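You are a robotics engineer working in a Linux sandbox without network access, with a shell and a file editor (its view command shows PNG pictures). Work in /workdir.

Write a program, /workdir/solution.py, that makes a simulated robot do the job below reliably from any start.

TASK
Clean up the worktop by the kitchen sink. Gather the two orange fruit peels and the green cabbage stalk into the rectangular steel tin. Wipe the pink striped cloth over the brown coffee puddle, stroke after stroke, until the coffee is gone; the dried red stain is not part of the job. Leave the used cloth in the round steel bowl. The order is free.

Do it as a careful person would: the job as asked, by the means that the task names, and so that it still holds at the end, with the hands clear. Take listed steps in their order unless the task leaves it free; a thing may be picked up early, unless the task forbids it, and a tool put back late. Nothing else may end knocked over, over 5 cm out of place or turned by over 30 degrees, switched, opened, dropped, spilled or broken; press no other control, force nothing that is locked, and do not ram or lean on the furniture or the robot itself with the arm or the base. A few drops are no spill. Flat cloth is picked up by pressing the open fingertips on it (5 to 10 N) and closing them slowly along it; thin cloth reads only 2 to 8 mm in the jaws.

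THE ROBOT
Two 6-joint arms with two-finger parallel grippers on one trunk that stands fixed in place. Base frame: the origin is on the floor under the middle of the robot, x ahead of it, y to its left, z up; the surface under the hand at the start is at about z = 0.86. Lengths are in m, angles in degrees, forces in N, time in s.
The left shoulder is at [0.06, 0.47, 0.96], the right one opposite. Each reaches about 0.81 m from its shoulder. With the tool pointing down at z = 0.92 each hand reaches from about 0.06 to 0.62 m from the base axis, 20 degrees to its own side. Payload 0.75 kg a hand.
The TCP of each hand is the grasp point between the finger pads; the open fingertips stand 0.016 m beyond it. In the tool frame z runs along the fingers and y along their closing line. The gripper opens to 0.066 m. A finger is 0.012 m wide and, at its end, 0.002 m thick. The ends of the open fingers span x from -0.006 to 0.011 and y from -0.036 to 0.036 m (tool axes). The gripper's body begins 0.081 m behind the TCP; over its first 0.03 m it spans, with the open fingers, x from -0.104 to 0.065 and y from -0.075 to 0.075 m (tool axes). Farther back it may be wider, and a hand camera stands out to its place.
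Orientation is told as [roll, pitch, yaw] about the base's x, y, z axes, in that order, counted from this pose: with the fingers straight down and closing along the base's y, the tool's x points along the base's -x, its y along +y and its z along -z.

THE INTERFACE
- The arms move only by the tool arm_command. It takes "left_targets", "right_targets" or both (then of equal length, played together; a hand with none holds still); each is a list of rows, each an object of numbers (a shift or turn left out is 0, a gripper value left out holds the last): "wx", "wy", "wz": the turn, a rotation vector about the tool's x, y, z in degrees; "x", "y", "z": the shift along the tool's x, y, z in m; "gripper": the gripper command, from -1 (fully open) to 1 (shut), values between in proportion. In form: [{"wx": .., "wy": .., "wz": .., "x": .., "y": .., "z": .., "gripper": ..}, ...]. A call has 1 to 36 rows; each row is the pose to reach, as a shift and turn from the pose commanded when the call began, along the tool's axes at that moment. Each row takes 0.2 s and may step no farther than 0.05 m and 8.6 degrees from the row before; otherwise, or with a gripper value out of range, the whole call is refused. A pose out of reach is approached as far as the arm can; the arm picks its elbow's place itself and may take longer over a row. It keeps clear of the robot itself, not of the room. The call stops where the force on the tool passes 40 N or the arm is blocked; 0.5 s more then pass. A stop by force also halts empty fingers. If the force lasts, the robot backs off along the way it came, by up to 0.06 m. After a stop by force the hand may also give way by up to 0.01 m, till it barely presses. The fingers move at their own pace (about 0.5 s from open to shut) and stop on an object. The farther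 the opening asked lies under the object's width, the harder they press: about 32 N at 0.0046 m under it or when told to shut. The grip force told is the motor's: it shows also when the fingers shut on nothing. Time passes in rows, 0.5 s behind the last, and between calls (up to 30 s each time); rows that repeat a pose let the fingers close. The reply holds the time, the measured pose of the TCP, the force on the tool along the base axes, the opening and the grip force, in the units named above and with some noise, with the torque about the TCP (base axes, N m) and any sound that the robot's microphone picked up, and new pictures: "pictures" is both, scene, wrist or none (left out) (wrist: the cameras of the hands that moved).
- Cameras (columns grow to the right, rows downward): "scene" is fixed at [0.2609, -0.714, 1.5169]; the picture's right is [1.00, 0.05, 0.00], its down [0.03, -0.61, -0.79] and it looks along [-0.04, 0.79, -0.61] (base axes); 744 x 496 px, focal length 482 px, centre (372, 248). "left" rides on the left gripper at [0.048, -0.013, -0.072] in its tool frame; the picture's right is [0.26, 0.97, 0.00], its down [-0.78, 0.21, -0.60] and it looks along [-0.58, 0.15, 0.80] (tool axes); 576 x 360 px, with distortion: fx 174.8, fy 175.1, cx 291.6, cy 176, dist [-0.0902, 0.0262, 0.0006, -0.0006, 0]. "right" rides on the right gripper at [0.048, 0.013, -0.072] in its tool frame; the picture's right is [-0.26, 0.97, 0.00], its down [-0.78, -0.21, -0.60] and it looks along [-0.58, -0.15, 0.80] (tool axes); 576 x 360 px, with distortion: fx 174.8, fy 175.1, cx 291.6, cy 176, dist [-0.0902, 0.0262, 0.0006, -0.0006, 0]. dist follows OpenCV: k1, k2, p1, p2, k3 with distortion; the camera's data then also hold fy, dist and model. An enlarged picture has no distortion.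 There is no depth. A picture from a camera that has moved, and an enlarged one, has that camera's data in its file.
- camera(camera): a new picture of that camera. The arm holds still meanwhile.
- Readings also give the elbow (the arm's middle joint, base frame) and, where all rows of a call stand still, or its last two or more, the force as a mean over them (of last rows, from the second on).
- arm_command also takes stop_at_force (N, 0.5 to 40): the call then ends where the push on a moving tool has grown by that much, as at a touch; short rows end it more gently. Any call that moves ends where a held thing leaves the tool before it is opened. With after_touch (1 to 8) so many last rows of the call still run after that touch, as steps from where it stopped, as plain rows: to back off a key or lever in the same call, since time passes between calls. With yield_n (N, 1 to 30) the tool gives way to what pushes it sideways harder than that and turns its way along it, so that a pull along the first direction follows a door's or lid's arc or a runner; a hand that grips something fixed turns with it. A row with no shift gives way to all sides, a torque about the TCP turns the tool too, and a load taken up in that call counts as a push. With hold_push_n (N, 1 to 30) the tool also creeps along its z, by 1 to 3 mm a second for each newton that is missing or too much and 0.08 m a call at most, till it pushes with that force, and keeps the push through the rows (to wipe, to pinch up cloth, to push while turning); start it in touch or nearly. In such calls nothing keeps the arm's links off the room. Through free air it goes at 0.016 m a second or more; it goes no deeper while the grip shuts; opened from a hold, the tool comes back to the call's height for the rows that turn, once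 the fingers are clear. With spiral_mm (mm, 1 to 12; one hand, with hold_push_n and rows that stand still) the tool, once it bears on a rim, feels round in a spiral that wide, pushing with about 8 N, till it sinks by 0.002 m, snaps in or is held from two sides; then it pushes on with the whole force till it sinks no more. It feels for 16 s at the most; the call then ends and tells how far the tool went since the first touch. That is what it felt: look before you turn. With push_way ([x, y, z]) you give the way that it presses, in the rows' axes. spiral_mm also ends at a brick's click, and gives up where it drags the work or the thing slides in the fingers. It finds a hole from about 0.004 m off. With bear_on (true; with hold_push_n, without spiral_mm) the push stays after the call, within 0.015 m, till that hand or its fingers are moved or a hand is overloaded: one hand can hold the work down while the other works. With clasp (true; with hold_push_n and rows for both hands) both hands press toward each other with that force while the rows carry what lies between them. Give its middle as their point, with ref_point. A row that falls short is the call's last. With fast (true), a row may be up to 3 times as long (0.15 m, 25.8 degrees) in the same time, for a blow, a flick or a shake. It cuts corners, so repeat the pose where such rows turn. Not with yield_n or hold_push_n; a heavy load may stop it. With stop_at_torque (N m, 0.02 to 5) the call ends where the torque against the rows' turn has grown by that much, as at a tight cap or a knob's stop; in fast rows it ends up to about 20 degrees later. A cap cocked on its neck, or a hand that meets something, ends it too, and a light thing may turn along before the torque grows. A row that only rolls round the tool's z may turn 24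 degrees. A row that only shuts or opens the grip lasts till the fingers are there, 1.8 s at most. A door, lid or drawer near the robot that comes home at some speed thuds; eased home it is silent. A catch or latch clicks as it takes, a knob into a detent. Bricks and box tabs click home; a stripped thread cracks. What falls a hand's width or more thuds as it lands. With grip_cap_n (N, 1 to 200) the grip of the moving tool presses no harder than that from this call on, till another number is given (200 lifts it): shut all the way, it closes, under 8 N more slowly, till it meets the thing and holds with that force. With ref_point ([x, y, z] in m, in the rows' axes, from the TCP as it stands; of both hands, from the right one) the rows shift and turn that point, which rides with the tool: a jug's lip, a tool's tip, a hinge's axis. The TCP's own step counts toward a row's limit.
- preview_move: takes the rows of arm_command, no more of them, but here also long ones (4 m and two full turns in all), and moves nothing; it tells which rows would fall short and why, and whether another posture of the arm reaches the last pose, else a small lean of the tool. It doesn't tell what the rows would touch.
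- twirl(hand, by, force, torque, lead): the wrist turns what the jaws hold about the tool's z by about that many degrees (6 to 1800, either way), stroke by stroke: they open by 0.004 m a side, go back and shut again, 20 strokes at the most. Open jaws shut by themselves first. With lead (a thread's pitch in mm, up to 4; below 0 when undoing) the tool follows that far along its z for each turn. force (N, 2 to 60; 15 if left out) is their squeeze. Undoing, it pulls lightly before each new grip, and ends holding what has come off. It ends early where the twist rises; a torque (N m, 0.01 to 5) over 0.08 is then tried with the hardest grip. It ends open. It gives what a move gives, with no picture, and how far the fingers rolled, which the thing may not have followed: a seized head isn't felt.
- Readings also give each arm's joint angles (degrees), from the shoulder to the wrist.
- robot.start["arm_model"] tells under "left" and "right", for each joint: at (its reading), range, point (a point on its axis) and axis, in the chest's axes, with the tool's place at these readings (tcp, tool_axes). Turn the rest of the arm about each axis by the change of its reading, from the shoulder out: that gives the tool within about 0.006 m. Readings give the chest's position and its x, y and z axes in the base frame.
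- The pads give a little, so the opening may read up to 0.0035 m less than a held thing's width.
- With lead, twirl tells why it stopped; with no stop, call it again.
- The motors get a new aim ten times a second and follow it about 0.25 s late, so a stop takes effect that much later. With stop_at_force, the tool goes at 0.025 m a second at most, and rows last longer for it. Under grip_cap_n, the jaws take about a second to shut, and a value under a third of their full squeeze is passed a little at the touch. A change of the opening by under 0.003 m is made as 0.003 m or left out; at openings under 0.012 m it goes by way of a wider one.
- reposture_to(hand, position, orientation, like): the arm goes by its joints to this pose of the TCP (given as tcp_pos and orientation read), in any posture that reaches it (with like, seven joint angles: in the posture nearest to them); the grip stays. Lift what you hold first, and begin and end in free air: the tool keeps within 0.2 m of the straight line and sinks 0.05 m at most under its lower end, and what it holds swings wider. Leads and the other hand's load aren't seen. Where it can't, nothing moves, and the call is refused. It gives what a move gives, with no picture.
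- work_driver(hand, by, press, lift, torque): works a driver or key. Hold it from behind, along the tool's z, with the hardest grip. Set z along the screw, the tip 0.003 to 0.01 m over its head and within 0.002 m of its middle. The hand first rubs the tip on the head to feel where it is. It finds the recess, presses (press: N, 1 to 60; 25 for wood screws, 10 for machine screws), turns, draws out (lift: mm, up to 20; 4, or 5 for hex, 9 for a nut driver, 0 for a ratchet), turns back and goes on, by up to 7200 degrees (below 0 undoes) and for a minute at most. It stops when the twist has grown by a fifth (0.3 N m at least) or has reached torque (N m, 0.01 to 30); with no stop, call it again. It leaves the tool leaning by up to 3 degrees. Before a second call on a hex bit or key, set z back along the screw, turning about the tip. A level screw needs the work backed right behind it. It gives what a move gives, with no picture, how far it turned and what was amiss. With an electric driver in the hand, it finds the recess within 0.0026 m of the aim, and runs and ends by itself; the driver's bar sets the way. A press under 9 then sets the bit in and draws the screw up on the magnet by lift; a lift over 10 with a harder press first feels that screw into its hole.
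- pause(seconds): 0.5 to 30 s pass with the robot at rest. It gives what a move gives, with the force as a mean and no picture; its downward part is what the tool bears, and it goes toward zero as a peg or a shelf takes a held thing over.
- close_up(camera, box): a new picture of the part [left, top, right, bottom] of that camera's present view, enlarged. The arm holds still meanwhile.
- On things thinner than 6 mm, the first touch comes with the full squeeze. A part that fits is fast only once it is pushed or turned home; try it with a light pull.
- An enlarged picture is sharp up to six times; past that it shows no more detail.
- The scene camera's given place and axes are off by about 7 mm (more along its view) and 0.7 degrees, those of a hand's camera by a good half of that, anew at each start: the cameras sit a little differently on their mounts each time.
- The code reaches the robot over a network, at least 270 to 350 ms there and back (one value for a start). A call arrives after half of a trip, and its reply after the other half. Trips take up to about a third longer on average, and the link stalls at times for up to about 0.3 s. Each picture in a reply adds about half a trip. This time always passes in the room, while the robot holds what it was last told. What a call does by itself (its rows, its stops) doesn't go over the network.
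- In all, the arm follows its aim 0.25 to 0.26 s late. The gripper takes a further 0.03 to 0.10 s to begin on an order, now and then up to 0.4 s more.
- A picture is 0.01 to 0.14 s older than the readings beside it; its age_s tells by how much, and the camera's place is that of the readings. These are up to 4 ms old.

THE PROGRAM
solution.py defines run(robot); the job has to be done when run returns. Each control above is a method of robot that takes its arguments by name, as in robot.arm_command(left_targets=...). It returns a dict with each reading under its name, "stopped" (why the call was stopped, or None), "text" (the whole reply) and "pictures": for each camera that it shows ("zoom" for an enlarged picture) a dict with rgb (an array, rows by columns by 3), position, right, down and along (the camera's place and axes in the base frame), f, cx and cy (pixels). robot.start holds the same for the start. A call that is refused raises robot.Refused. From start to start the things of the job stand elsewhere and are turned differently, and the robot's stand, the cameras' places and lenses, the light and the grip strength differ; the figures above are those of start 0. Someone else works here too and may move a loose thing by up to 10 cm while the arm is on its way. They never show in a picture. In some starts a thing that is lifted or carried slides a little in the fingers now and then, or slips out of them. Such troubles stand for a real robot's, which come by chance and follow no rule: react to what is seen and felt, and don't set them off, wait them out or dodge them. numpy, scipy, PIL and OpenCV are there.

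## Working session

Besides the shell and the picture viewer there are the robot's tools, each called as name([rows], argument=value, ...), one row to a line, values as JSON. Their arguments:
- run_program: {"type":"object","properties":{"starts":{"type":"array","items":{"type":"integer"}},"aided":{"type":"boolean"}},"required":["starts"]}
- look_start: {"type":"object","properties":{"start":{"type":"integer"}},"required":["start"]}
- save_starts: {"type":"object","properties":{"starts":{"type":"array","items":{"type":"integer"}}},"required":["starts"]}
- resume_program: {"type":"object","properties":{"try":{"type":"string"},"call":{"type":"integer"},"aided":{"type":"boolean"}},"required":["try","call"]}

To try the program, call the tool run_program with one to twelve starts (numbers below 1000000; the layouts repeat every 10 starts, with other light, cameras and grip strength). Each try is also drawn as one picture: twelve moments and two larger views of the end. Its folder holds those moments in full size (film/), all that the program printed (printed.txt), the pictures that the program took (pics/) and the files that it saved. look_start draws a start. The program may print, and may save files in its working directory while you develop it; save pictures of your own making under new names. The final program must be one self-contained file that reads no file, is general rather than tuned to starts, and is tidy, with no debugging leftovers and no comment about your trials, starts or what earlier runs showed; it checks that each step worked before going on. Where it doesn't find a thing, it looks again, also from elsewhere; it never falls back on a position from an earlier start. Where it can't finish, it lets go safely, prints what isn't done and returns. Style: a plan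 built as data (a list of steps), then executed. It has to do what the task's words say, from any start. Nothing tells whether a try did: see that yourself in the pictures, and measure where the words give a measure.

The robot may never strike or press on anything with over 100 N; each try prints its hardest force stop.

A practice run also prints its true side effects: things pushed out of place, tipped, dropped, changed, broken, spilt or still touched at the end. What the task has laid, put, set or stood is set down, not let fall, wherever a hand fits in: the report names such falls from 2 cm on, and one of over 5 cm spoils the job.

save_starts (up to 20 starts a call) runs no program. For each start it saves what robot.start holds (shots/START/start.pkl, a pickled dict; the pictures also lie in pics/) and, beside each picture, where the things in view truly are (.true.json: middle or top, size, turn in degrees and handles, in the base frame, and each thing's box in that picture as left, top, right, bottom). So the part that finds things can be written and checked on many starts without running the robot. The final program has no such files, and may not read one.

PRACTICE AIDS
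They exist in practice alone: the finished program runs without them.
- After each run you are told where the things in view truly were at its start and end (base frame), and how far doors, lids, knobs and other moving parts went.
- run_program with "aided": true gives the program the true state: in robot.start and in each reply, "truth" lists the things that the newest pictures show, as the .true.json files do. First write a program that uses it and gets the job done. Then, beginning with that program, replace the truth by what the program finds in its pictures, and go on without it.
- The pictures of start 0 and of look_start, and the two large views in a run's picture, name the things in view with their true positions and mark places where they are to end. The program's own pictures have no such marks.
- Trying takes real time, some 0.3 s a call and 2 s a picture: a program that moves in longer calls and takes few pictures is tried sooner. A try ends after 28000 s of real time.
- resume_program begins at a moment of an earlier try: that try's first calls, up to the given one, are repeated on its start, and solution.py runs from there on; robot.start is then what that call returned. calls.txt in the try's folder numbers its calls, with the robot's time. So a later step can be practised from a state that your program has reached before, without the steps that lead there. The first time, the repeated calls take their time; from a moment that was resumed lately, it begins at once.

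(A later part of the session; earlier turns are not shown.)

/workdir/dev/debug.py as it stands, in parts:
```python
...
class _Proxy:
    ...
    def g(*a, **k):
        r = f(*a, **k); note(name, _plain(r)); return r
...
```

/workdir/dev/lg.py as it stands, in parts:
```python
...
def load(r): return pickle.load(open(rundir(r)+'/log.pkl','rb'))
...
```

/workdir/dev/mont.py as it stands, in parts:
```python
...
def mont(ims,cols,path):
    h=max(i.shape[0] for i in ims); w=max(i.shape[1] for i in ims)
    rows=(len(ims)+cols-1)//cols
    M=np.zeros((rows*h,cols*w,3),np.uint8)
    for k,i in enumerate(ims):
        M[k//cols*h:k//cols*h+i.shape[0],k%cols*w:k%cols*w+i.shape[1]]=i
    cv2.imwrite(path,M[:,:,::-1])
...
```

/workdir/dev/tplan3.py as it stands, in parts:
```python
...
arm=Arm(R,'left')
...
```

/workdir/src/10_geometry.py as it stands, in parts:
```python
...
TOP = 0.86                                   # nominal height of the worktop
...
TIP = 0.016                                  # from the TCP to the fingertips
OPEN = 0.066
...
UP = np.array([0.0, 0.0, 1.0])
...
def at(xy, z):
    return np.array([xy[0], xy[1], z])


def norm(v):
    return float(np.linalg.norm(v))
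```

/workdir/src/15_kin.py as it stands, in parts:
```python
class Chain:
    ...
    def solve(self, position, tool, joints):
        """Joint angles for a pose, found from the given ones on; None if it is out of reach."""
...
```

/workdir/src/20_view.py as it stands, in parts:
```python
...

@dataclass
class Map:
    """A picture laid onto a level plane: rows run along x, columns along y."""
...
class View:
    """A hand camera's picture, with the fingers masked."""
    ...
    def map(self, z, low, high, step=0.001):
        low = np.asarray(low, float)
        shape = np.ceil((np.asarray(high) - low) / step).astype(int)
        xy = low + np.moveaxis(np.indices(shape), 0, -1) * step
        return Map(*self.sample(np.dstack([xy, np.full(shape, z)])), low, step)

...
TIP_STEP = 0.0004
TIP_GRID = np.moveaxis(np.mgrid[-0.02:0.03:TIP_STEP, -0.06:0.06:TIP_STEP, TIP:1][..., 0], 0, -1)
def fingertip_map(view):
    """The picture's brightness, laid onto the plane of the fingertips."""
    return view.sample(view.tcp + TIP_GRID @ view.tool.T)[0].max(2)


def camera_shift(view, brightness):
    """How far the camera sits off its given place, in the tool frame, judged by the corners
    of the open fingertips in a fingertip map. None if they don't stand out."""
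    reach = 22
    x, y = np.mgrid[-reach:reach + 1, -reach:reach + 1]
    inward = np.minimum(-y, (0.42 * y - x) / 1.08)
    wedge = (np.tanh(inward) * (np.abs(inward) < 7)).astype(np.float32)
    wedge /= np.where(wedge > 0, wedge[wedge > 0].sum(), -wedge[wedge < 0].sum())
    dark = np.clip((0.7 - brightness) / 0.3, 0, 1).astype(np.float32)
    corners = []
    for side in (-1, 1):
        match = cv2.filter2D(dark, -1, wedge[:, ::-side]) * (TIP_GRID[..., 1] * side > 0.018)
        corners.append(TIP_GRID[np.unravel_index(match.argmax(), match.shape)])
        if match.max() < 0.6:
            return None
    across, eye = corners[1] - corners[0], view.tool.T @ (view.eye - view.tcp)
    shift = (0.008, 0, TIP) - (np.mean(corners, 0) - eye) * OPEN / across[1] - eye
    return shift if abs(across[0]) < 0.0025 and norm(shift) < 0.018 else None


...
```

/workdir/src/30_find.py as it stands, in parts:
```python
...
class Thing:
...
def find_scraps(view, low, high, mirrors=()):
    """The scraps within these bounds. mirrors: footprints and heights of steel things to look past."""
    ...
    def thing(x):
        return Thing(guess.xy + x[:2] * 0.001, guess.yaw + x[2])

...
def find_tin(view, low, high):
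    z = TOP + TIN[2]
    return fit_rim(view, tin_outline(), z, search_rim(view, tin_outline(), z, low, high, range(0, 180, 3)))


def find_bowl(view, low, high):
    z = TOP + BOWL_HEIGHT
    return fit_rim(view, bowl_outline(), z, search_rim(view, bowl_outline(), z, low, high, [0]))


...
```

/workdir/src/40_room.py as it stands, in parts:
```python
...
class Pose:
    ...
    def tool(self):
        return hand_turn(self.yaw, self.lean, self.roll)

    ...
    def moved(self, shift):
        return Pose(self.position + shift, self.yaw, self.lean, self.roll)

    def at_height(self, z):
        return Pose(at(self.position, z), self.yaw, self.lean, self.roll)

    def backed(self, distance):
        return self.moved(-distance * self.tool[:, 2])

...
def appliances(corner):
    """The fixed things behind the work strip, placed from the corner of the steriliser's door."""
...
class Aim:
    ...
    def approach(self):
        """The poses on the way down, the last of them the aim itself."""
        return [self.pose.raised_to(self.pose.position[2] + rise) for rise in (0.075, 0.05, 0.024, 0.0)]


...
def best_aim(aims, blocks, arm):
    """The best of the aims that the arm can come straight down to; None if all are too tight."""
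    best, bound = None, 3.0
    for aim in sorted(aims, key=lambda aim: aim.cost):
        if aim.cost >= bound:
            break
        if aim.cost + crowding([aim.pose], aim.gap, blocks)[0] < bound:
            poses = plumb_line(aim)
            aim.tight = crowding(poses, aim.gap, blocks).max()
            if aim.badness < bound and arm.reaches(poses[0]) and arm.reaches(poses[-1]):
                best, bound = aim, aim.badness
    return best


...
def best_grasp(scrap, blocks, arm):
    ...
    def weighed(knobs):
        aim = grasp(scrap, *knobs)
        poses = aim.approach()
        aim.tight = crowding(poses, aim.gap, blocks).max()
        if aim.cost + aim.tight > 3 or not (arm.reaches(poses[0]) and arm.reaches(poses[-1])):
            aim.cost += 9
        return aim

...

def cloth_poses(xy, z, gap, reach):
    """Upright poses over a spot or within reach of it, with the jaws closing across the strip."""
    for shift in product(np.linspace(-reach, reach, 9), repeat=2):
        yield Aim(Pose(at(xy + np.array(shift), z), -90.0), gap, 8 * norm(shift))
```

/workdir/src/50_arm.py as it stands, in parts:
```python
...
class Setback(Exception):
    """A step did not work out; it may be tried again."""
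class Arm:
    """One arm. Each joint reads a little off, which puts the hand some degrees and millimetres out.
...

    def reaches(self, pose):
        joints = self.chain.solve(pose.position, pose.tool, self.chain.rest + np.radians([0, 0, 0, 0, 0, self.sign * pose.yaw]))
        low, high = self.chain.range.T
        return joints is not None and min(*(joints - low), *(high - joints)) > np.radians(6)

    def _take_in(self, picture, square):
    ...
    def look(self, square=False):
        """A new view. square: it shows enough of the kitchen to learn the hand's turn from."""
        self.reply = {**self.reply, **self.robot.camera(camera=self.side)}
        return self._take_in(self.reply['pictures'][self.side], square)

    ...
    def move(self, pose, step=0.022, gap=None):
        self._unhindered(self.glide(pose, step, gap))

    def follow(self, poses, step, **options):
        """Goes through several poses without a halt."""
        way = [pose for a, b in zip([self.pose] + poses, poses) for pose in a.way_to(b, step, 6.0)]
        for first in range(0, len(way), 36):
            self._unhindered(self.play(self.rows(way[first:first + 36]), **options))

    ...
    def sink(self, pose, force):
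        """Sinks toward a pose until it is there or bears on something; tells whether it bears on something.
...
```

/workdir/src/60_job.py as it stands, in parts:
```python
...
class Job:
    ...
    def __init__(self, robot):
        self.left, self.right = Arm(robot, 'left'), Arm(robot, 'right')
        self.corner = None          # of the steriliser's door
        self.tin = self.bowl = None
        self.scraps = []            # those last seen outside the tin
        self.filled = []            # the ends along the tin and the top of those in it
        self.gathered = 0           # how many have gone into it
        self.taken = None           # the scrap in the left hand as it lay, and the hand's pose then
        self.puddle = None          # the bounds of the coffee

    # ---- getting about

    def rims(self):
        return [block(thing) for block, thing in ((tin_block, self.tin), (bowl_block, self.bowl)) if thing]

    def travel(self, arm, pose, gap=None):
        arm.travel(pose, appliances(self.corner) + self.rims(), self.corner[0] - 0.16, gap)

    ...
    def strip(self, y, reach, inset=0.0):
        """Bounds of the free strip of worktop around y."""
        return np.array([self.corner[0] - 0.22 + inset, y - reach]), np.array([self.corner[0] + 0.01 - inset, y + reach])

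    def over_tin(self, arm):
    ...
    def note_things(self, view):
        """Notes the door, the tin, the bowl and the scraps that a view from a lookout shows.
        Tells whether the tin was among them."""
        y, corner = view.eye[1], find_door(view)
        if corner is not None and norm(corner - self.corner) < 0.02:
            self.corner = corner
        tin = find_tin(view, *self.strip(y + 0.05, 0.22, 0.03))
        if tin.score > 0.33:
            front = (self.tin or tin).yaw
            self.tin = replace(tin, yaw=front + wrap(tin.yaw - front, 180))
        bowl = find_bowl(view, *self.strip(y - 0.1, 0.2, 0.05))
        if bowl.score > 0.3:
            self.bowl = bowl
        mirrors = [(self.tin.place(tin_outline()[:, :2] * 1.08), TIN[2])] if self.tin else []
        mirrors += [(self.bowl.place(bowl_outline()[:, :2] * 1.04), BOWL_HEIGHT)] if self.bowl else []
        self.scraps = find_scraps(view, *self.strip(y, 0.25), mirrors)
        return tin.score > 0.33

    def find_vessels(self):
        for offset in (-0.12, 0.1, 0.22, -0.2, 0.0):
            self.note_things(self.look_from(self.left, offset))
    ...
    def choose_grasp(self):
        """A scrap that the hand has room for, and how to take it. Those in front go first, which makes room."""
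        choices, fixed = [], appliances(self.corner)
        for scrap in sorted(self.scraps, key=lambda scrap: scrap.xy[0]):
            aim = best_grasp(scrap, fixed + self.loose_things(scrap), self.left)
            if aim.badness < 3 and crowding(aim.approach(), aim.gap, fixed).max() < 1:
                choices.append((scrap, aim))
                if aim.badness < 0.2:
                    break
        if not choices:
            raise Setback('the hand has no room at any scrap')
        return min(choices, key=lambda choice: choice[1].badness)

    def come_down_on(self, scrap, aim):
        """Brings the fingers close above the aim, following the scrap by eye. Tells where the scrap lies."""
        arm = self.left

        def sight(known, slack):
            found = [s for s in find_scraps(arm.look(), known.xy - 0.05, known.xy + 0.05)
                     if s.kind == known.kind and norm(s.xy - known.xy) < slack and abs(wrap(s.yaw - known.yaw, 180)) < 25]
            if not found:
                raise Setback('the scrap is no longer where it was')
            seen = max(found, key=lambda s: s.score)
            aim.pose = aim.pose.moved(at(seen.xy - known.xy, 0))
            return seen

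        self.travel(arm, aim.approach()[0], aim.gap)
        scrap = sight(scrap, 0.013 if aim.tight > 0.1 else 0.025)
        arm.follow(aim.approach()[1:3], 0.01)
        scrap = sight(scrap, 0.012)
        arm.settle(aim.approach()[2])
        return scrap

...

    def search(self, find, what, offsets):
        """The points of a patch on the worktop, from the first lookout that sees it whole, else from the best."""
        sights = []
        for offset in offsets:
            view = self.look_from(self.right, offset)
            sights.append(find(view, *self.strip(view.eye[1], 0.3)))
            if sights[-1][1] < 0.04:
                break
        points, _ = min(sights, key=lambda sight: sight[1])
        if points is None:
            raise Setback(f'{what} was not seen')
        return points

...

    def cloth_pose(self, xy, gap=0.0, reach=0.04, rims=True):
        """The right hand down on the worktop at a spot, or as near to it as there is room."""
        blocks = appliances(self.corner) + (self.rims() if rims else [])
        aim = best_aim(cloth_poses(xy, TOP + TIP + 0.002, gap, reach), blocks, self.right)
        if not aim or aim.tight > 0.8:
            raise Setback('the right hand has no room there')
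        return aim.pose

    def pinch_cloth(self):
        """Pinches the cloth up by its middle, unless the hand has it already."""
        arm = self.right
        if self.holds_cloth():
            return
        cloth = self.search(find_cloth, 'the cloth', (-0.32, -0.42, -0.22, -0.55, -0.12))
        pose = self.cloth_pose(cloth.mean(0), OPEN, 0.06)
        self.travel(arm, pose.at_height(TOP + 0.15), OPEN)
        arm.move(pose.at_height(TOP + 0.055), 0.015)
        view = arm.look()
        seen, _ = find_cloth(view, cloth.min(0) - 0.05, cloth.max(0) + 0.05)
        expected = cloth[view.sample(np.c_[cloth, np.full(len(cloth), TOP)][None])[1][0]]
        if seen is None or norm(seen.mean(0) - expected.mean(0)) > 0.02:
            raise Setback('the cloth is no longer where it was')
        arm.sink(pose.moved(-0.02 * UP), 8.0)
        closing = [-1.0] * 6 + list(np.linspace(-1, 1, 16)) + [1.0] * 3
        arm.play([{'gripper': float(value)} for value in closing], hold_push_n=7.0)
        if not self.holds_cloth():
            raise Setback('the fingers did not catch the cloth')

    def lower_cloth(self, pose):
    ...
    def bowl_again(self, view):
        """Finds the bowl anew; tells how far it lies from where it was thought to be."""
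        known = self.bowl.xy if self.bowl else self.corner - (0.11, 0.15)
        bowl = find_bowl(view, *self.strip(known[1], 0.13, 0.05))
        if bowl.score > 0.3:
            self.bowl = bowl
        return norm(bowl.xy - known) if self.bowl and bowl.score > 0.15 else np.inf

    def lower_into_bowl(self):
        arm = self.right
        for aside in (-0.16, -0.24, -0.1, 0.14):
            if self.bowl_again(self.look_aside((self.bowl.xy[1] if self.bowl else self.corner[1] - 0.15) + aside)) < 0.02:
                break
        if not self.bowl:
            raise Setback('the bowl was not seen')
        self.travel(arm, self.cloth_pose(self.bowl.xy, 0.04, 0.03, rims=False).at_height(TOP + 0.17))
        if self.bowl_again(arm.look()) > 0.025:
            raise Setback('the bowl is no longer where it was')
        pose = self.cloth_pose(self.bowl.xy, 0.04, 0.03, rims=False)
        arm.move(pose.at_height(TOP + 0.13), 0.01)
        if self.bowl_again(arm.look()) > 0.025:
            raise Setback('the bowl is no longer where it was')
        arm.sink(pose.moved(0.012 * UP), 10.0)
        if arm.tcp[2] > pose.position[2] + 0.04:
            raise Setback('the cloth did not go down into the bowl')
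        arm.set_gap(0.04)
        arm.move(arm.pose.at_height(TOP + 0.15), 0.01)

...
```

View /workdir/dev/z.png

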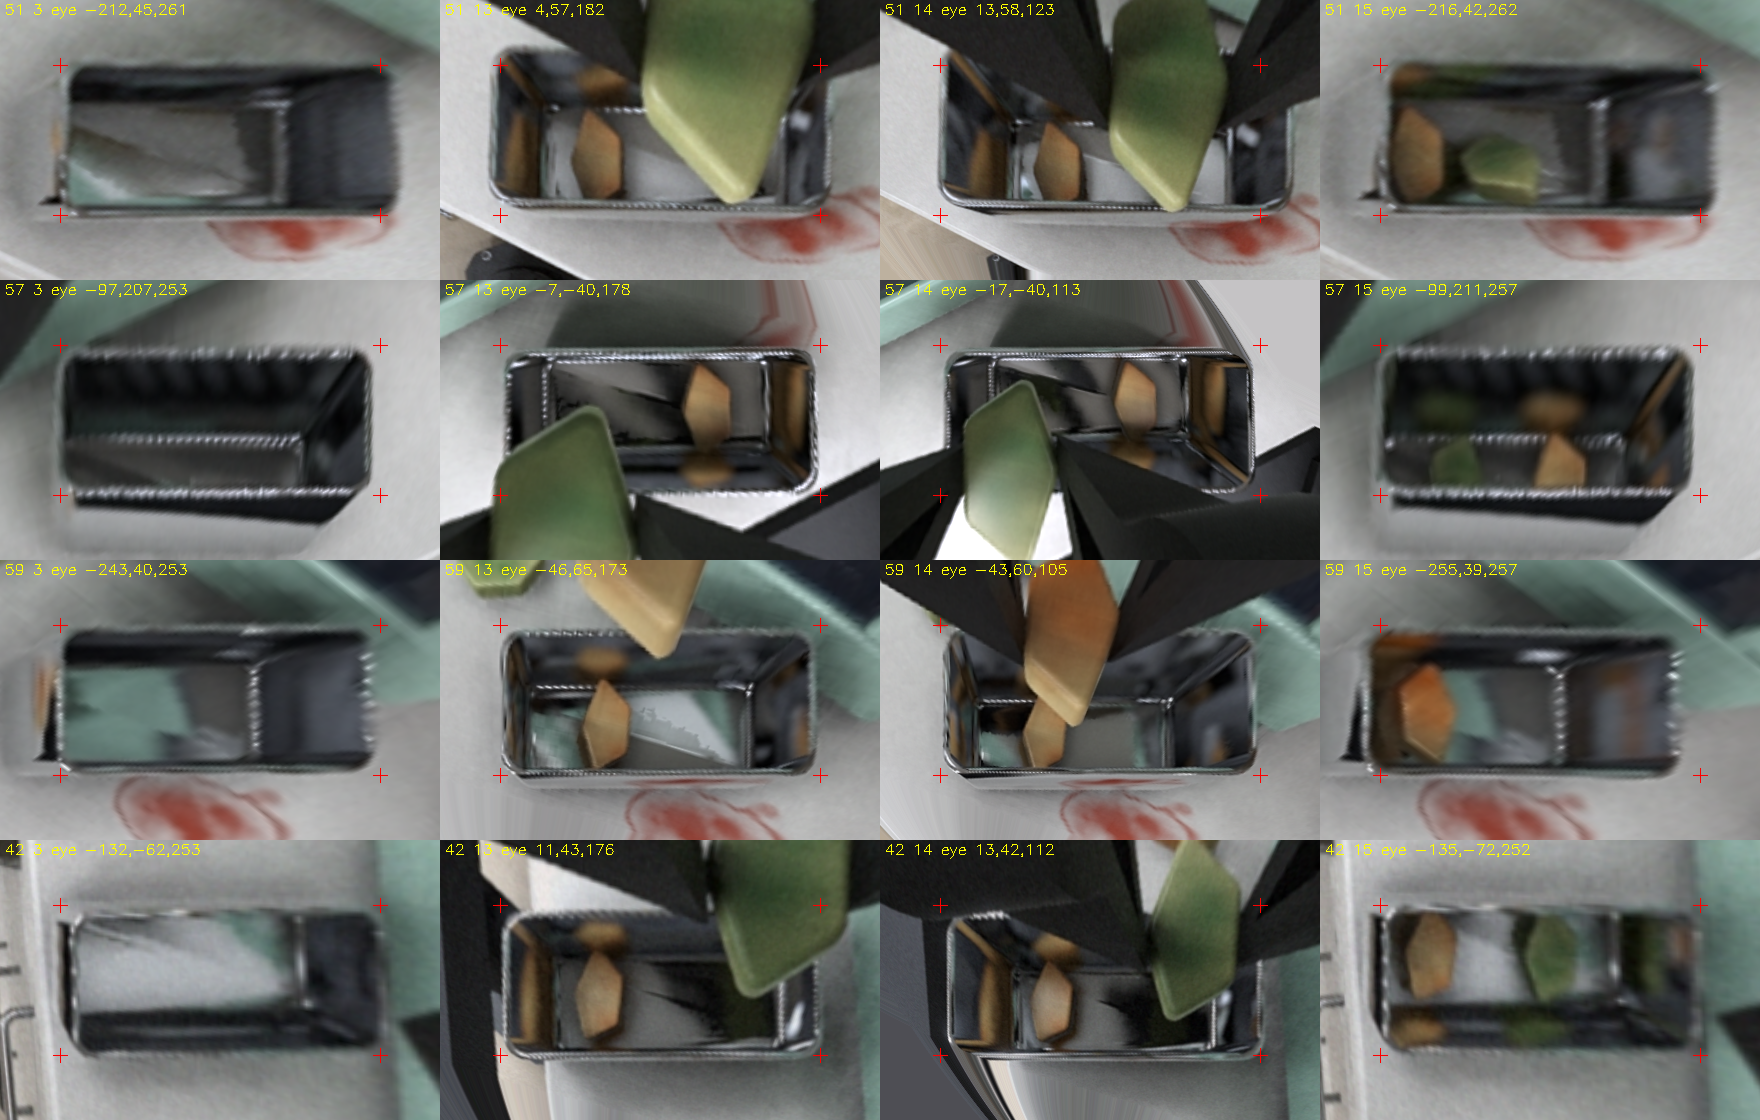

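```bash
cd /workdir && python - <<'E'
import sys,glob,os; sys.path.insert(0,'/workdir/dev')
from lg import *
for r in sorted(glob.glob('runs/01[45]_start*')):
    r=os.path.basename(r); L=load(r)
    for side in ('left','right'):
        D=[e[1][1] for e in L if e[0]=='note' and e[1][0]=='view' and e[1][1]['side']==side]
        ms=[]
        for d in D:
            m=tuple((d['mount']*1000).round(1))
            if not ms or ms[-1]!=m: ms.append(m)
        print(r,side[0],[tuple(map(float,m)) for m in ms], 'off',np.degrees(D[-1]['off'][:6]).round(1),round(D[-1]['off'][6]*1000,1))
    print('    ',[e[1][1][:9] for e in L if e[0]=='note' and e[1][0]=='touch'])
E
python dev/lg.py 015_start59 20 90 | grep -v "find_\|PIC"
```

```text
014_start42 l [(0.0, 0.0, 0.0), (-4.8, -0.6, 3.6), (-5.0, -0.8, 4.1), (-5.1, -0.9, 4.6)] off [-1.1  0.6 -1.   2.8  2.6  0.2] 1.3
014_start42 r [(-4.7, 0.7, 2.1)] off [ 0.  -0.7  0.6 -0.5 -1.3  3.4] -0.6
     ['miss -3.9', 'miss -0.1', 'miss -1.5', 'miss 0.0 ']
014_start43 l [(-3.9, -5.2, -1.1)] off [-1.   0.8 -1.3  2.5  1.9  1.3] 0.6
014_start43 r [(7.3, -0.1, -3.3)] off [-1.2  1.1 -0.9  2.7  2.  -1.1] 0.9
     ['miss -1.0', 'miss -2.1', 'miss -1.5', 'miss 0.9 ']
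014_start44 l [(0.0, 0.0, 0.0), (-3.6, -1.7, 7.9), (-3.4, -1.6, 8.1), (-3.3, -1.5, 8.3), (-3.3, -1.4, 8.3), (-3.2, -1.4, 8.3)] off [ 1.9  0.1  0.2 -4.4  0.1 -1.8] -0.9
014_start44 r [(-2.9, -2.0, 2.1)] off [ 0.6 -0.1  0.1 -1.3 -0.1 -0.4] -0.1
     ['miss 2.5 ', 'miss 0.1 ', 'miss -1.5', 'miss 1.0 ']
014_start48 l [(-1.4, 1.6, 2.6), (-1.3, 1.6, 2.4), (-1.2, 1.7, 2.6), (-1.0, 1.9, 2.6), (-0.7, 2.1, 2.6)] off [ 1.   0.7 -0.6 -2.8  0.4  0.7] 0.4
014_start48 r [(-8.0, 4.7, 5.0)] off [-0.   1.  -0.7 -0.1  1.7  1. ] 0.7
     ['miss 1.6 ', 'miss 0.1 ', 'miss 1.2 ', 'miss -0.4']
015_start50 l [(0.0, 0.0, 0.0), (-2.0, 0.2, 6.0), (-1.4, 0.4, 6.5), (-1.4, 0.2, 7.0), (-1.3, 0.3, 7.6), (-1.2, 0.3, 8.3)] off [ 0.7  0.3 -0.4 -2.  -0.4  1. ] -1.0
015_start50 r [(-2.5, -2.4, -2.2), (-2.3, -2.3, -1.9), (-2.1, -2.2, -1.6), (-2.0, -2.2, -1.6)] off [ 0.5  0.5 -0.5 -1.   1.  -0. ] 0.4
     ['miss 2.1 ', 'miss 0.5 ', 'miss 0.5 ', 'miss -2.3', 'miss 0.5 ']
015_start51 l [(0.0, 0.0, 0.0)] off [ 0.8  0.6 -0.3 -2.2  0.1  1.2] 0.4
015_start51 r [(0.0, 0.0, 0.0), (-0.6, 6.6, -5.7), (-0.6, 6.5, -5.4), (-0.6, 6.3, -5.1)] off [-0.8 -0.4  0.2  1.7 -0.6  1.1] -0.6
     ['miss 2.8 ', 'miss -1.5', 'miss 2.7 ']
015_start55 l [(0.0, 4.2, 0.0), (0.1, 4.2, 0.0), (0.2, 4.2, 0.0), (0.1, 4.2, 0.3), (0.0, 4.2, 0.5)] off [ 0.   0.9 -0.9  0.2  1.1 -3.1] 1.6
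015_start55 r [(0.2, 5.3, -2.8), (0.1, 5.2, -2.5), (-0.0, 5.0, -2.2), (-0.0, 4.9, -1.9)] off [ 0.8 -0.9  0.6 -1.4 -1.5 -1.2] -0.7
     ['miss -1.1', 'miss -0.3', 'miss 2.1 ', 'miss -0.6']
015_start56 l [(0.0, 0.0, 0.0), (2.0, -0.2, -7.0), (2.0, -0.3, -7.0), (1.9, -0.3, -6.6), (1.8, -0.3, -6.3)] off [-0.3  0.5 -0.6  0.7  1.1 -1.6] 0.4
015_start56 r [(-2.1, 2.8, 4.6), (-2.0, 3.0, 4.8), (-1.9, 2.8, 5.0), (-2.0, 2.7, 5.5)] off [-1.1  0.5 -0.4  3.   0.9 -2.9] 0.3
     ['miss -0.4', 'miss -0.6', 'miss -1.2', 'miss 0.1 ']
015_start57 l [(-6.5, 3.3, 4.6), (-6.4, 3.5, 4.8), (-6.4, 3.6, 5.1), (-6.2, 3.9, 5.8), (-6.0, 4.3, 6.5)] off [-0.2  0.  -0.5  1.   0.1 -2.8] -0.7
015_start57 r [(4.7, 1.2, -1.1), (4.8, 1.2, -1.1), (4.8, 0.9, -0.5)] off [ 0.9  1.1 -0.9 -2.1  1.9  2.1] 0.8
     ['miss -0.4', 'miss -0.1', 'miss -1.2', 'miss 0.3 ']
015_start59 l [(3.1, 4.1, -1.1), (3.5, 3.9, -0.5), (3.8, 3.9, 0.0), (4.2, 3.9, 0.5), (4.7, 3.9, 1.1)] off [-1.1 -0.4 -0.   3.  -0.4 -0.6] -1.6
015_start59 r [(0.0, 0.0, 0.0), (2.2, 2.1, 5.0), (2.2, 2.1, 5.1), (2.1, 2.2, 5.3), (1.9, 2.2, 5.5)] off [-1.  -0.4  0.1  2.1 -0.5  0.8] -0.3
     ['miss 0.6 ', 'miss -0.2', 'miss -1.6', 'miss 0.6 ']
20 l gather_scrap/pick (286,154,986) (0,4,-94) F (0,0,-9) g29.0/5 
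       best_aim (362,358,895) -34,-10,5 c369.8 t33.1
24 l gather_scrap/deposit (364,361,968) (8,-10,-36) F (1,-1,8) g29.0/5 
26 l settle/follow (362,360,960) (8,-9,-38) F (1,-3,6) g29.0/6 
27 l deposit/sink (361,360,896) (7,-8,-38) F (1,-1,6) g29.0/4 
28 l deposit/set_gap (361,361,895) (8,-8,-38) F (3,-2,6) g38.3/0 
29 l gather_scrap/deposit (360,362,983) (7,-7,-38) F (1,0,-9) g38.3/0 
       best_grasp (306,242,878) -37,-15,0 c9.4 t0.0
35 l come_down_on/follow (301,248,903) (3,-15,-39) F (1,-3,8) g48.2/0 
37 l grip/sink (305,245,878) (3,-15,-39) F (-2,3,-2) g48.2/0 row 9 (left hand): force
38 l grip/sink (305,245,878) (3,-15,-39) F (-2,2,0) g47.9/0 row 3 (left hand): force
39 l grip/set_gap (305,245,878) (3,-14,-39) F (-3,2,0) g29.0/5 
       touch miss -0.2 offsets [-1.3 -0.4  0.3  3.  -0.8 -0.7] -0.4
40 l gather_scrap/pick (297,253,892) (3,-13,-39) F (0,0,-10) g29.0/5 
41 l gather_scrap/pick (280,266,986) (3,-13,-39) F (2,0,-8) g29.0/5 
       best_aim (361,354,913) -34,-10,5 c529.8 t8.4
45 l gather_scrap/deposit (365,356,966) (8,-9,-36) F (3,0,7) g29.0/5 
47 l settle/follow (360,353,960) (8,-8,-37) F (0,-3,6) g29.0/5 
48 l deposit/sink (360,353,913) (8,-9,-37) F (1,-3,6) g29.0/5 
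49 l deposit/set_gap (360,354,911) (8,-9,-37) F (2,-2,6) g38.3/0 
50 l gather_scrap/deposit (359,355,984) (8,-7,-37) F (0,0,-10) g38.3/0 
       best_grasp (410,237,879) 24,-46,-1 c235.2 t81.5
56 l come_down_on/follow (385,218,908) (-1,-49,22) F (0,-3,6) g66.0/0 
58 l settle/follow (380,217,907) (0,-49,21) F (-3,1,5) g66.0/0 
59 l grip/sink (404,227,883) (1,-49,21) F (-2,8,1) g66.0/0 row 12 (left hand): force
60 l grip/sink (404,226,882) (1,-49,21) F (-3,4,0) g65.7/0 row 3 (left hand): force
61 l grip/set_gap (403,226,883) (1,-49,21) F (-2,3,0) g28.1/5 
       touch miss -1.6 offsets [-1.2 -0.4  0.   2.9 -0.5 -0.7] -1.4
62 l pick/draw_out (319,225,886) (2,-49,20) F (7,-11,-6) g28.1/5 
63 l draw_out/set_gap (317,226,887) (1,-49,20) F (5,-10,-6) g47.9/0 
       best_grasp (333,242,876) 42,0,0 c3.5 t0.0
71 l come_down_on/follow (334,243,899) (1,-2,40) F (2,-2,6) g47.9/0 
73 l settle/follow (332,243,899) (1,-2,40) F (2,-2,7) g47.9/0 
74 l grip/sink (331,242,876) (1,-2,40) F (-1,0,-2) g48.2/0 row 8 (left hand): force
75 l grip/sink (331,242,876) (1,-2,40) F (-4,4,-3) g48.2/1 row 3 (left hand): force
76 l grip/set_gap (330,243,876) (2,-2,40) F (0,2,0) g28.7/6 
       touch miss 0.6 offsets [-1.1 -0.4 -0.   3.  -0.4 -0.6] -1.6
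77 l gather_scrap/pick (328,245,892) (3,-2,41) F (0,2,-9) g28.7/6 
78 l gather_scrap/pick (330,243,984) (3,-2,41) F (0,0,-10) g28.7/6 
       best_aim (382,387,915) -34,-20,10 c584.8 t23.0
84 l gather_scrap/deposit (381,382,964) (12,-19,-35) F (2,1,7) g28.7/6 
86 l settle/follow (377,379,960) (12,-19,-37) F (-1,-2,6) g28.7/5 
87 l deposit/sink (377,381,915) (12,-19,-37) F (2,-2,8) g28.7/5 
88 l deposit/set_gap (377,381,913) (12,-18,-37) F (-3,0,3) g37.6/0 
89 l gather_scrap/deposit (376,382,983) (12,-17,-36) F (0,-1,-10) g38.0/0 
```

```bash
cd /workdir && cat > dev/mount.py <<'E'
import sys,glob,os; sys.path.insert(0,'/workdir/dev')
from lg import *
def rawviews(r,side):
    L=load(r); out=[]; o=L[0][3]
    for e in L:
        if e[0]=='camera': o=e[3]
        elif e[0]=='note' and e[1][0]=='view' and e[1][1]['side']==side:
            d=e[1][1]; v=View(o['pictures'][side],d['tcp'],d['tool'],d['gap']); v.white=d['white']; v.gap=d['gap']; out.append(v)
    return out
def detail(view,brightness):
    reach = 22
    x, y = np.mgrid[-reach:reach + 1, -reach:reach + 1]
    inward = np.minimum(-y, (0.42 * y - x) / 1.08)
    wedge = (np.tanh(inward) * (np.abs(inward) < 7)).astype(np.float32)
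    wedge /= np.where(wedge > 0, wedge[wedge > 0].sum(), -wedge[wedge < 0].sum())
    dark = np.clip((0.7 - brightness) / 0.3, 0, 1).astype(np.float32)
    corners = []; m=[]
    for side in (-1, 1):
        match = cv2.filter2D(dark, -1, wedge[:, ::-side]) * (TIP_GRID[..., 1] * side > 0.018)
        corners.append(TIP_GRID[np.unravel_index(match.argmax(), match.shape)]); m.append(round(float(match.max()),2))
    across, eye = corners[1] - corners[0], view.tool.T @ (view.eye - view.tcp)
    shift = (0.008, 0, TIP) - (np.mean(corners, 0) - eye) * OPEN / across[1] - eye
    return m,(across*1000).round(1),(shift*1000).round(1),corners
if __name__=='__main__':
    ims=[]
    for r in sys.argv[1:]:
        b=0
        for v in [v for v in rawviews(r,'left') if v.gap>0.065][:4]:
            b=np.maximum(b,fingertip_map(v)); m,a,s,c=detail(v,b); print(r,m,a,s)
            im=cv2.cvtColor((b*200).clip(0,255).astype(np.uint8),cv2.COLOR_GRAY2RGB)
            for p in c: cv2.circle(im,(int((p[1]+0.06)/TIP_STEP),int((p[0]+0.02)/TIP_STEP)),2,(255,0,0),1)
            ims.append(im)
    mont(ims,4,'dev/z.png')
E
python dev/mount.py 015_start51 015_start56 015_start50
```

```text
015_start51 [0.59, 0.57] [ 2.8 74.8  0. ] [-4.4 13.7 10.5]
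015_start51 [0.92, 0.84] [-0.8 80.4  0. ] [-8.1  3.  15.9]
015_start51 [0.93, 0.92] [-0.4 80.4  0. ] [-8.2  3.1 15.8]
015_start51 [0.97, 0.94] [-0.4 80.4  0. ] [-8.3  2.9 15.9]
015_start56 [0.87, 0.5] [-3.2 50.4  0. ] [ 12.7   4.3 -27.6]
015_start56 [0.96, 0.64] [-0.4 61.2  0. ] [ 2.  -0.2 -7. ]
015_start56 [0.95, 0.94] [-0.4 61.2  0. ] [ 2.  -0.3 -7. ]
015_start56 [0.96, 0.91] [-0.4 61.6  0. ] [ 1.8 -0.3 -6.3]
015_start50 [0.69, 0.68] [20.4 84.8  0. ] [-15.8  -3.5  19.8]
015_start50 [0.91, 0.65] [ 0.8 70.8  0. ] [-2.   0.2  6. ]
015_start50 [0.98, 0.92] [ 0.  71.6  0. ] [-0.8  0.7  7. ]
015_start50 [0.98, 0.95] [-0.4 72.8  0. ] [-1.4  0.2  8.3]
```

View /workdir/dev/z.png

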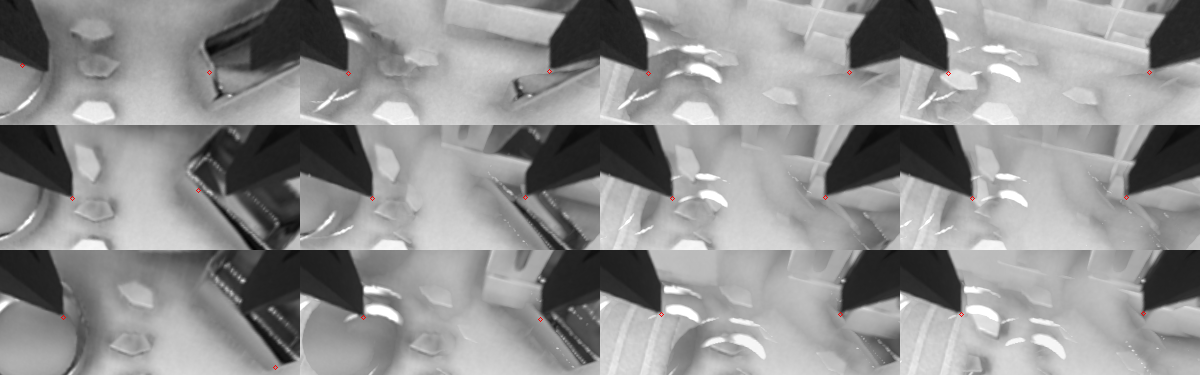

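```bash
cd /workdir && cp -r src dev/src_015 && python - <<'E'
def sub(f,a,b):
    s=open(f).read(); assert s.count(a)==1,(f,a,s.count(a)); open(f,'w').write(s.replace(a,b))
sub('src/20_view.py',"norm(shift) < 0.018 else None","norm(shift) < 0.03 else None")
sub('src/50_arm.py','''    def reaches(self, pose):
        joints = self.chain.solve(pose.position, pose.tool, self.chain.rest + np.radians([0, 0, 0, 0, 0, self.sign * pose.yaw]))
        low, high = self.chain.range.T
        return joints is not None and min(*(joints - low), *(high - joints)) > np.radians(6)
''','''    def strain(self, pose):
        """How much speaks against a pose: all if it is out of reach, and some if it stretches the elbow,
        for a stretched arm follows its command badly."""
        guess = self.chain.rest + np.radians([0, 0, 0, 0, 0, self.sign * pose.yaw])
        joints, (low, high) = self.chain.solve(pose.position, pose.tool, guess), self.chain.range.T
        if joints is None or min(*(joints - low), *(high - joints)) < np.radians(6):
            return HOPELESS
        return 0.4 * max((48 - np.degrees(joints[2])) / 33, 0) ** 2
''')
sub('src/40_room.py','''@dataclass
class Aim:''','''HOPELESS = 3.0      # an aim with so much against it is not worth trying


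@dataclass
class Aim:''')
sub('src/40_room.py','''    best, bound = None, 3.0
''','''    best, bound = None, HOPELESS
''')
sub('src/40_room.py','''            if aim.badness < bound and arm.reaches(poses[0]) and arm.reaches(poses[-1]):
                best, bound = aim, aim.badness
''','''            if aim.badness < bound:
                aim.cost += arm.strain(poses[0]) + arm.strain(poses[-1])
            if aim.badness < bound:
                best, bound = aim, aim.badness
''')
sub('src/40_room.py','''        if aim.cost + aim.tight > 3 or not (arm.reaches(poses[0]) and arm.reaches(poses[-1])):
            aim.cost += 9
''','''        aim.cost += arm.strain(poses[0]) + arm.strain(poses[-1]) if aim.badness < HOPELESS else 2 * HOPELESS
''')
sub('src/40_room.py','''def cloth_poses(xy, z, gap, reach):
    """Upright poses over a spot or within reach of it, with the jaws closing across the strip."""
    for shift in product(np.linspace(-reach, reach, 9), repeat=2):
        yield Aim(Pose(at(xy + np.array(shift), z), -90.0), gap, 8 * norm(shift))
''','''def cloth_poses(xy, gap, reach, leans):
    """Poses with the fingertips down at a spot or within reach of it, and the jaws closing across the strip."""
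    for shift, lean in product(product(np.linspace(-reach, reach, 9), repeat=2), leans):
        pose = Pose(at(xy + np.array(shift), TOP + 0.002), -90.0, lean).backed(TIP)
        yield Aim(pose, gap, 8 * norm(shift) + 0.001 * abs(lean))
''')
J='src/60_job.py'
sub(J,'''        self.puddle = None          # the bounds of the coffee
''','''        self.puddle = None          # the bounds of the coffee
        self.missed = None          # where the cloth lay when a pinch failed
        self.pinch_roll = 0.0       # the roll with which both fingertips bear on the cloth
''')
sub(J,'''        """Bounds of the free strip of worktop around y."""
        return np.array([self.corner[0] - 0.22 + inset, y - reach]), np.array([self.corner[0] + 0.01 - inset, y + reach])
''','''        """Bounds of the free strip of worktop around y. On the left it ends at the hob."""
        return (np.array([self.corner[0] - 0.22 + inset, y - reach]),
                np.array([self.corner[0] + 0.01 - inset, min(y + reach, self.corner[1] + 0.42)]))

    def whereabouts(self, thing, y, inset):
        """Bounds in which to look for a thing: near where it was last seen, else around y."""
        return self.strip(thing.xy[1], 0.125, inset) if thing else self.strip(y, 0.22, inset)
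''')
sub(J,'''        tin = find_tin(view, *self.strip(y + 0.05, 0.22, 0.03))
        if tin.score > 0.33:
''','''        tin = find_tin(view, *self.whereabouts(self.tin, y + 0.05, 0.03))
        has_tin = tin.score > 0.35
        if has_tin:
''')
sub(J,"bowl = find_bowl(view, *self.strip(y - 0.1, 0.2, 0.05))","bowl = find_bowl(view, *self.whereabouts(self.bowl, self.corner[1] - 0.2, 0.05))")
sub(J,'''        self.scraps = find_scraps(view, *self.strip(y, 0.25), mirrors)
        return tin.score > 0.33
''','''        self.scraps = find_scraps(view, *self.strip(y, 0.25), mirrors)
        if self.tin and not has_tin:        # it may have been moved, along with the scraps in it
            self.scraps = [scrap for scrap in self.scraps if norm(scrap.xy - self.tin.xy) > 0.2]
        return has_tin
''')
sub(J,"if aim.badness < 3 and","if aim.badness < HOPELESS and")
sub(J,'''        arm.follow(aim.approach()[1:3], 0.01)
''','''        for pose in aim.approach()[1:3]:
            arm.move(pose, 0.01)
''')
sub(J,"sights.append(find(view, *self.strip(view.eye[1], 0.3)))","sights.append(find(view, *self.strip(view.eye[1], 0.3, -0.03)))")
sub(J,'''    def cloth_pose(self, xy, gap=0.0, reach=0.04, rims=True):
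        """The right hand down on the worktop at a spot, or as near to it as there is room."""
        blocks = appliances(self.corner) + (self.rims() if rims else [])
        aim = best_aim(cloth_poses(xy, TOP + TIP + 0.002, gap, reach), blocks, self.right)
        if not aim or aim.tight > 0.8:
            raise Setback('the right hand has no room there')
        return aim.pose
''','''    def roomy_pose(self, aims, rims):
        aim = best_aim(aims, appliances(self.corner) + rims, self.right)
        if not aim or aim.tight > 0.8:
            raise Setback('the right hand has no room there')
        return aim.pose

    def cloth_pose(self, xy, gap=0.0, reach=0.04):
        """The right hand upright on the worktop at a spot, or as near to it as there is room."""
        return self.roomy_pose(cloth_poses(xy, gap, reach, [0]), self.rims())

    def bowl_pose(self):
        """The right hand down in the bowl, leaning if that eases the reach."""
        return self.roomy_pose(cloth_poses(self.bowl.xy, 0.04, 0.03, [0, -10, 10, -20, 20]), [])
''')
sub(J,'''        pose = self.cloth_pose(cloth.mean(0), OPEN, 0.06)
''','''        if self.missed is not None:         # the cloth slides toward a fingertip that does not bear on it
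            self.pinch_roll -= 2 * np.clip((cloth.mean(0) - self.missed)[0] / 0.02, -1, 1)
            self.missed = None
        pose = replace(self.cloth_pose(cloth.mean(0), OPEN, 0.06), roll=self.pinch_roll)
''')
sub(J,'''            raise Setback('the fingers did not catch the cloth')
''','''            self.missed = cloth.mean(0)
            raise Setback('the fingers did not catch the cloth')
''')
sub(J,'''        self.travel(arm, self.cloth_pose(self.bowl.xy, 0.04, 0.03, rims=False).at_height(TOP + 0.17))
        if self.bowl_again(arm.look()) > 0.025:
            raise Setback('the bowl is no longer where it was')
        pose = self.cloth_pose(self.bowl.xy, 0.04, 0.03, rims=False)
        arm.move(pose.at_height(TOP + 0.13), 0.01)
        if self.bowl_again(arm.look()) > 0.025:
            raise Setback('the bowl is no longer where it was')
        arm.sink(pose.moved(0.012 * UP), 10.0)
''','''        for height in (0.17, 0.13):
            self.travel(arm, self.bowl_pose().at_height(TOP + height))
            if self.bowl_again(arm.look()) > 0.025:
                raise Setback('the bowl is no longer where it was')
        pose = self.bowl_pose()
        for rise in (0.055, 0.015):
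            arm.move(pose.moved(rise * UP), 0.008)
''')
E
cat dev/tplan3.py; sed -i 's/\.reaches(/.strain(/' dev/tplan3.py; grep -n "reaches" src/*.py dev/*.py
```

```text
import sys; sys.path.insert(0,'/workdir/dev')
from load import *
class R: start=pickle.load(open('/workdir/shots/0/start.pkl','rb'))
arm=Arm(R,'left')
def layout(n):
    T={}
    P=next(pics(f'006_start{20+n}'))
    for t in P[4]['truth']: T.setdefault(t['name'],[]).append(t)
    piv=np.array(T['steriliser door'][0]['pivot']); corner=piv[:2]-[0,0.33]
    S=[Thing(np.array(t['centre'][:2]),t['yaw']) for k in('fruit peel','cabbage stalk') for t in T[k]]
    t=T['steel loaf tin'][0]; tin=Thing(np.array(t['centre'][:2]),t['yaw']+90)
    bowl=Thing(np.array(T['scrap bowl'][0]['centre'][:2]))
    S.sort(key=lambda s:s.xy[0]); return corner,S,tin,bowl
def show(s,B):
    t0=time.time(); g=best_grasp(s,B,arm); t0=time.time()-t0
    H=hand_points(g.gap); P=np.vstack([H@p.tool.T+p.position for p in g.approach()])
    return ' '.join([f"skew {wrap(g.pose.yaw-s.yaw,180):.0f} {g.pose.angles.round(0)} c{g.cost:.2f} t{g.tight:.2f} gap {g.gap:.3f} {t0:.1f}s",*[n+f'{int(1000*d.min())}' for n,d in zip(('door','handle','dryer','lid','gap','tin','bowl','s','s'),(b.distance(P) for b in B)) if d.min()<0.016]])
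if __name__=='__main__':
  for n in range(10):
    corner,S,tin,bowl=layout(n)
    f=lambda t:f"({(t.xy-corner)[0]*1000:.0f},{(t.xy-corner)[1]*1000:.0f}){wrap(t.yaw,180):.0f}"
    B=appliances(corner)+[tin_block(tin),bowl_block(bowl)]
    print(n,corner.round(3),*[f(s) for s in S],'tin',f(tin),'bowl',f(bowl))
    for k in range(3): print('     ',show(S[k],B+[scrap_block(s) for s in S[k+1:]]))
dev/t1.py:8:    print(p.yaw,None if j is None else np.degrees(j).round(0),a.reaches(p))
dev/t2.py:17:    print(f"skew {wrap(g.pose.yaw-S[-1].yaw,180):.0f} {g.pose.angles} c{g.cost:.2f} t{g.tight:.2f} gap{g.gap:.3f}",arm.reaches(p[0]),arm.reaches(p[-1]),None if J[1] is None else np.degrees(J[1]).round(0),*[n+f'{int(1000*d.min())}'+f"{(H[d.argmin()%len(H)]*1000).astype(int)}" for n,d in zip(('door','handle','dryer','lid','gap','tin','bowl'),(b.distance(P) for b in B)) if d.min()<0.018])
dev/t3.py:33:        print(f"  {v:.2f} skew {wrap(x[0],180):.0f} {g.pose.angles.round(0)} aside/along {np.round(np.array(aa)*1000)} c{g.cost:.2f} gap{g.gap:.3f}",[int(arm.reaches(q)) for q in p],*[n+f'{int(1000*d.min())}' for n,d in zip(('door','handle','dryer','lid','gap','tin','bowl'),(b.distance(P) for b in B)) if d.min()<0.018])
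dev/tplan.py:14:    g=best_aim(grasps(sc,arm.yaw_range),B,arm.reaches)
dev/tplan.py:20:        d=best_aim(deposits(tin,filled,np.array([0.0025,0,0.009]),0.04,arm.yaw_range),appliances(corner)+tin_walls(tin),arm.reaches,plumb_line)
dev/tplan2.py:23:        print(n,f"skew {wrap(g.pose.yaw-sc.yaw,180)} {g.pose.angles} c{g.cost:.2f} t{g.tight:.2f}",arm.reaches(g.approach()[0]),arm.reaches(g.pose),*cl(g,B))
```

```bash
cd /workdir && python - <<'E'
def sub(f,a,b):
    s=open(f).read(); assert s.count(a)==1,(f,a,s.count(a)); open(f,'w').write(s.replace(a,b))
J='src/60_job.py'
sub(J,"def search(self, find, what, offsets):","def search(self, find, what, offsets, inset=0.0):")
sub(J,"self.strip(view.eye[1], 0.3, -0.03)","self.strip(view.eye[1], 0.3, inset)")
sub(J,"(-0.32, -0.42, -0.22, -0.55, -0.12))","(-0.32, -0.42, -0.22, -0.55, -0.12), inset=-0.03)")
T='dev/tplan3.py'
sub(T,"gap {g.gap:.3f} {t0:.1f}s\"","gap {g.gap:.3f} elbow {elbow(arm,g.approach()[0])} {t0:.1f}s\"")
sub(T,"def show(s,B):",'''right=Arm(R,'right')
def elbow(arm,pose):
    j=arm.chain.solve(pose.position,pose.tool,arm.chain.rest+np.radians([0,0,0,0,0,arm.sign*pose.yaw]))
    return None if j is None else int(np.degrees(j[2]))
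def show(s,B):''')
open(T,'a').write('''    a=best_aim(cloth_poses(bowl.xy,0.04,0.03,[0,-10,10,-20,20]),appliances(corner),right)
    print('      bowl',((a.pose.position[:2]-bowl.xy)*1000).round(),a.pose.angles,round(a.cost,2),round(a.tight,2),[elbow(right,a.pose.at_height(TOP+h)) for h in (0.17,0.13,0.03)])
''')
E
python dev/tplan3.py
```

```text
0 [0.459 0.115] (-185,-10)74 (-125,-11)-90 (-56,-1)-63 tin (-85,153)-44 bowl (-119,-145)0
      skew 0 [-106.    0.    0.] c0.00 t0.00 gap 0.049 elbow 90 1.8s s10
      skew 0 [-90.   0.   0.] c0.00 t0.00 gap 0.049 elbow 81 1.7s
      skew 36 [-27. -45.   5.] c0.32 t0.01 gap 0.066 elbow 122 4.7s tin13
      bowl [0. 0.] [-90.   0.   0.] 0.0 0.0 [39, 50, 66]
1 [0.509 0.065] (-180,-16)-90 (-118,-8)88 (-70,-16)-90 tin (-115,191)65 bowl (-119,-145)0
      skew 0 [-90.   0.   0.] c0.00 t0.00 gap 0.049 elbow 66 2.2s s14
      skew -1 [-93.  10.   7.] c0.05 t0.01 gap 0.050 elbow 45 4.7s s5
      skew -9 [81. -7. -9.] c0.14 t0.02 gap 0.054 elbow 41 5.2s
      bowl [0. 0.] [-90.   0.   0.] 0.0 0.0 [46, 56, 70]
2 [0.459 0.115] (-180,-16)-90 (-125,-11)-90 (-57,-24)30 tin (-118,107)4 bowl (-119,-145)0
      skew 0 [-90.   0.   0.] c0.00 t0.00 gap 0.049 elbow 88 1.9s s7
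      skew 0 [-90.   0.   0.] c0.00 t0.00 gap 0.049 elbow 81 1.6s s9
      skew 29 [-121.   21.    1.] c0.17 t0.00 gap 0.060 elbow 46 4.4s bowl13
      bowl [0. 0.] [-90.   0.   0.] 0.0 0.0 [39, 50, 66]
3 [0.509 0.065] (-183,-9)-58 (-125,-11)-90 (-51,-3)-85 tin (-111,146)57 bowl (-88,-151)0
      skew 0 [-58.   0.   0.] c0.00 t0.00 gap 0.049 elbow 69 2.1s s8
      skew 0 [-90.   0.   0.] c0.00 t0.00 gap 0.049 elbow 55 2.0s
      skew -12 [ 83. -10. -11.] c0.54 t0.26 gap 0.066 elbow 35 4.9s door12
      bowl [-15.   0.] [-90.   0.   0.] 0.12 0.0 [42, 53, 68]
4 [0.459 0.115] (-189,3)77 (-125,-11)-90 (-39,7)66 tin (-108,172)29 bowl (-122,-153)0
      skew 0 [-103.    0.    0.] c0.00 t0.00 gap 0.049 elbow 94 2.0s s15
      skew 0 [-90.   0.   0.] c0.00 t0.00 gap 0.049 elbow 81 1.8s
      skew -38 [-152.   37.    5.] c0.31 t0.54 gap 0.064 elbow 87 4.0s handle6 bowl12
      bowl [0. 0.] [-90.   0.   0.] 0.0 0.0 [45, 55, 69]
5 [0.409 0.115] (-180,-16)-90 (-125,-11)-90 (-57,-16)-90 tin (-139,70)-1 bowl (-119,-145)0
      skew 0 [-90.   0.   0.] c0.00 t0.00 gap 0.049 elbow 94 1.6s s7
      skew 0 [-90.   0.   0.] c0.00 t0.00 gap 0.049 elbow 89 1.3s
      skew -16 [-106.   22.    2.] c0.14 t0.03 gap 0.066 elbow 54 3.6s bowl12
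      bowl [0. 0.] [-90.   0.   0.] 0.0 0.0 [53, 62, 75]
6 [0.459 0.065] (-180,-16)-90 (-125,-11)-90 (-58,-22)-31 tin (-111,181)-49 bowl (-100,-151)0
      skew 0 [-90.   0.   0.] c0.00 t0.00 gap 0.049 elbow 75 2.2s s7
      skew 0 [-90.   0.   0.] c0.00 t0.00 gap 0.049 elbow 67 1.9s s9
      skew 15 [-196.   35.   -0.] c0.09 t0.00 gap 0.051 elbow 97 4.8s bowl15
      bowl [0. 3.] [-90. -10.   0.] 0.01 0.0 [43, 53, 68]
7 [0.409 0.065] (-133,78)44 (-125,-11)-90 (-61,9)-21 tin (-101,213)-63 bowl (-119,-145)0
      skew 0 [44.  0.  0.] c0.00 t0.00 gap 0.049 elbow 99 1.8s
      skew 0 [-90.   0.   0.] c0.00 t0.00 gap 0.049 elbow 76 1.7s s7
      skew -7 [-28. -36.   4.] c0.12 t0.01 gap 0.066 elbow 110 5.6s
      bowl [0. 0.] [-90.   0.   0.] 0.0 0.0 [70, 77, 89]
8 [0.409 0.065] (-180,-16)-90 (-119,1)16 (-33,-32)-7 tin (-105,132)-13 bowl (-119,-145)0
      skew 0 [-90.  17.   4.] c0.03 t0.00 gap 0.050 elbow 57 5.4s bowl14 s5
      skew 0 [-164.   15.    0.] c0.02 t0.00 gap 0.049 elbow 83 1.6s bowl14
      skew 40 [-147.   23.   -1.] c0.30 t0.21 gap 0.066 elbow 42 4.3s door15 bowl9
      bowl [0. 0.] [-90.   0.   0.] 0.0 0.0 [70, 77, 89]
9 [0.459 0.165] (-180,-16)-90 (-157,78)-37 (-47,78)48 tin (-84,212)55 bowl (-119,-145)0
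      skew 0 [-90.   0.   0.] c0.00 t0.00 gap 0.049 elbow 99 2.0s
      skew 0 [-37.   0.   0.] c0.00 t0.00 gap 0.049 elbow 112 1.7s
      skew -30 [ 18. -46.   2.] c0.23 t0.08 gap 0.058 elbow 117 4.1s tin14
      bowl [ 0. -3.] [-90.  10.   0.] 0.01 0.0 [32, 45, 62]
```

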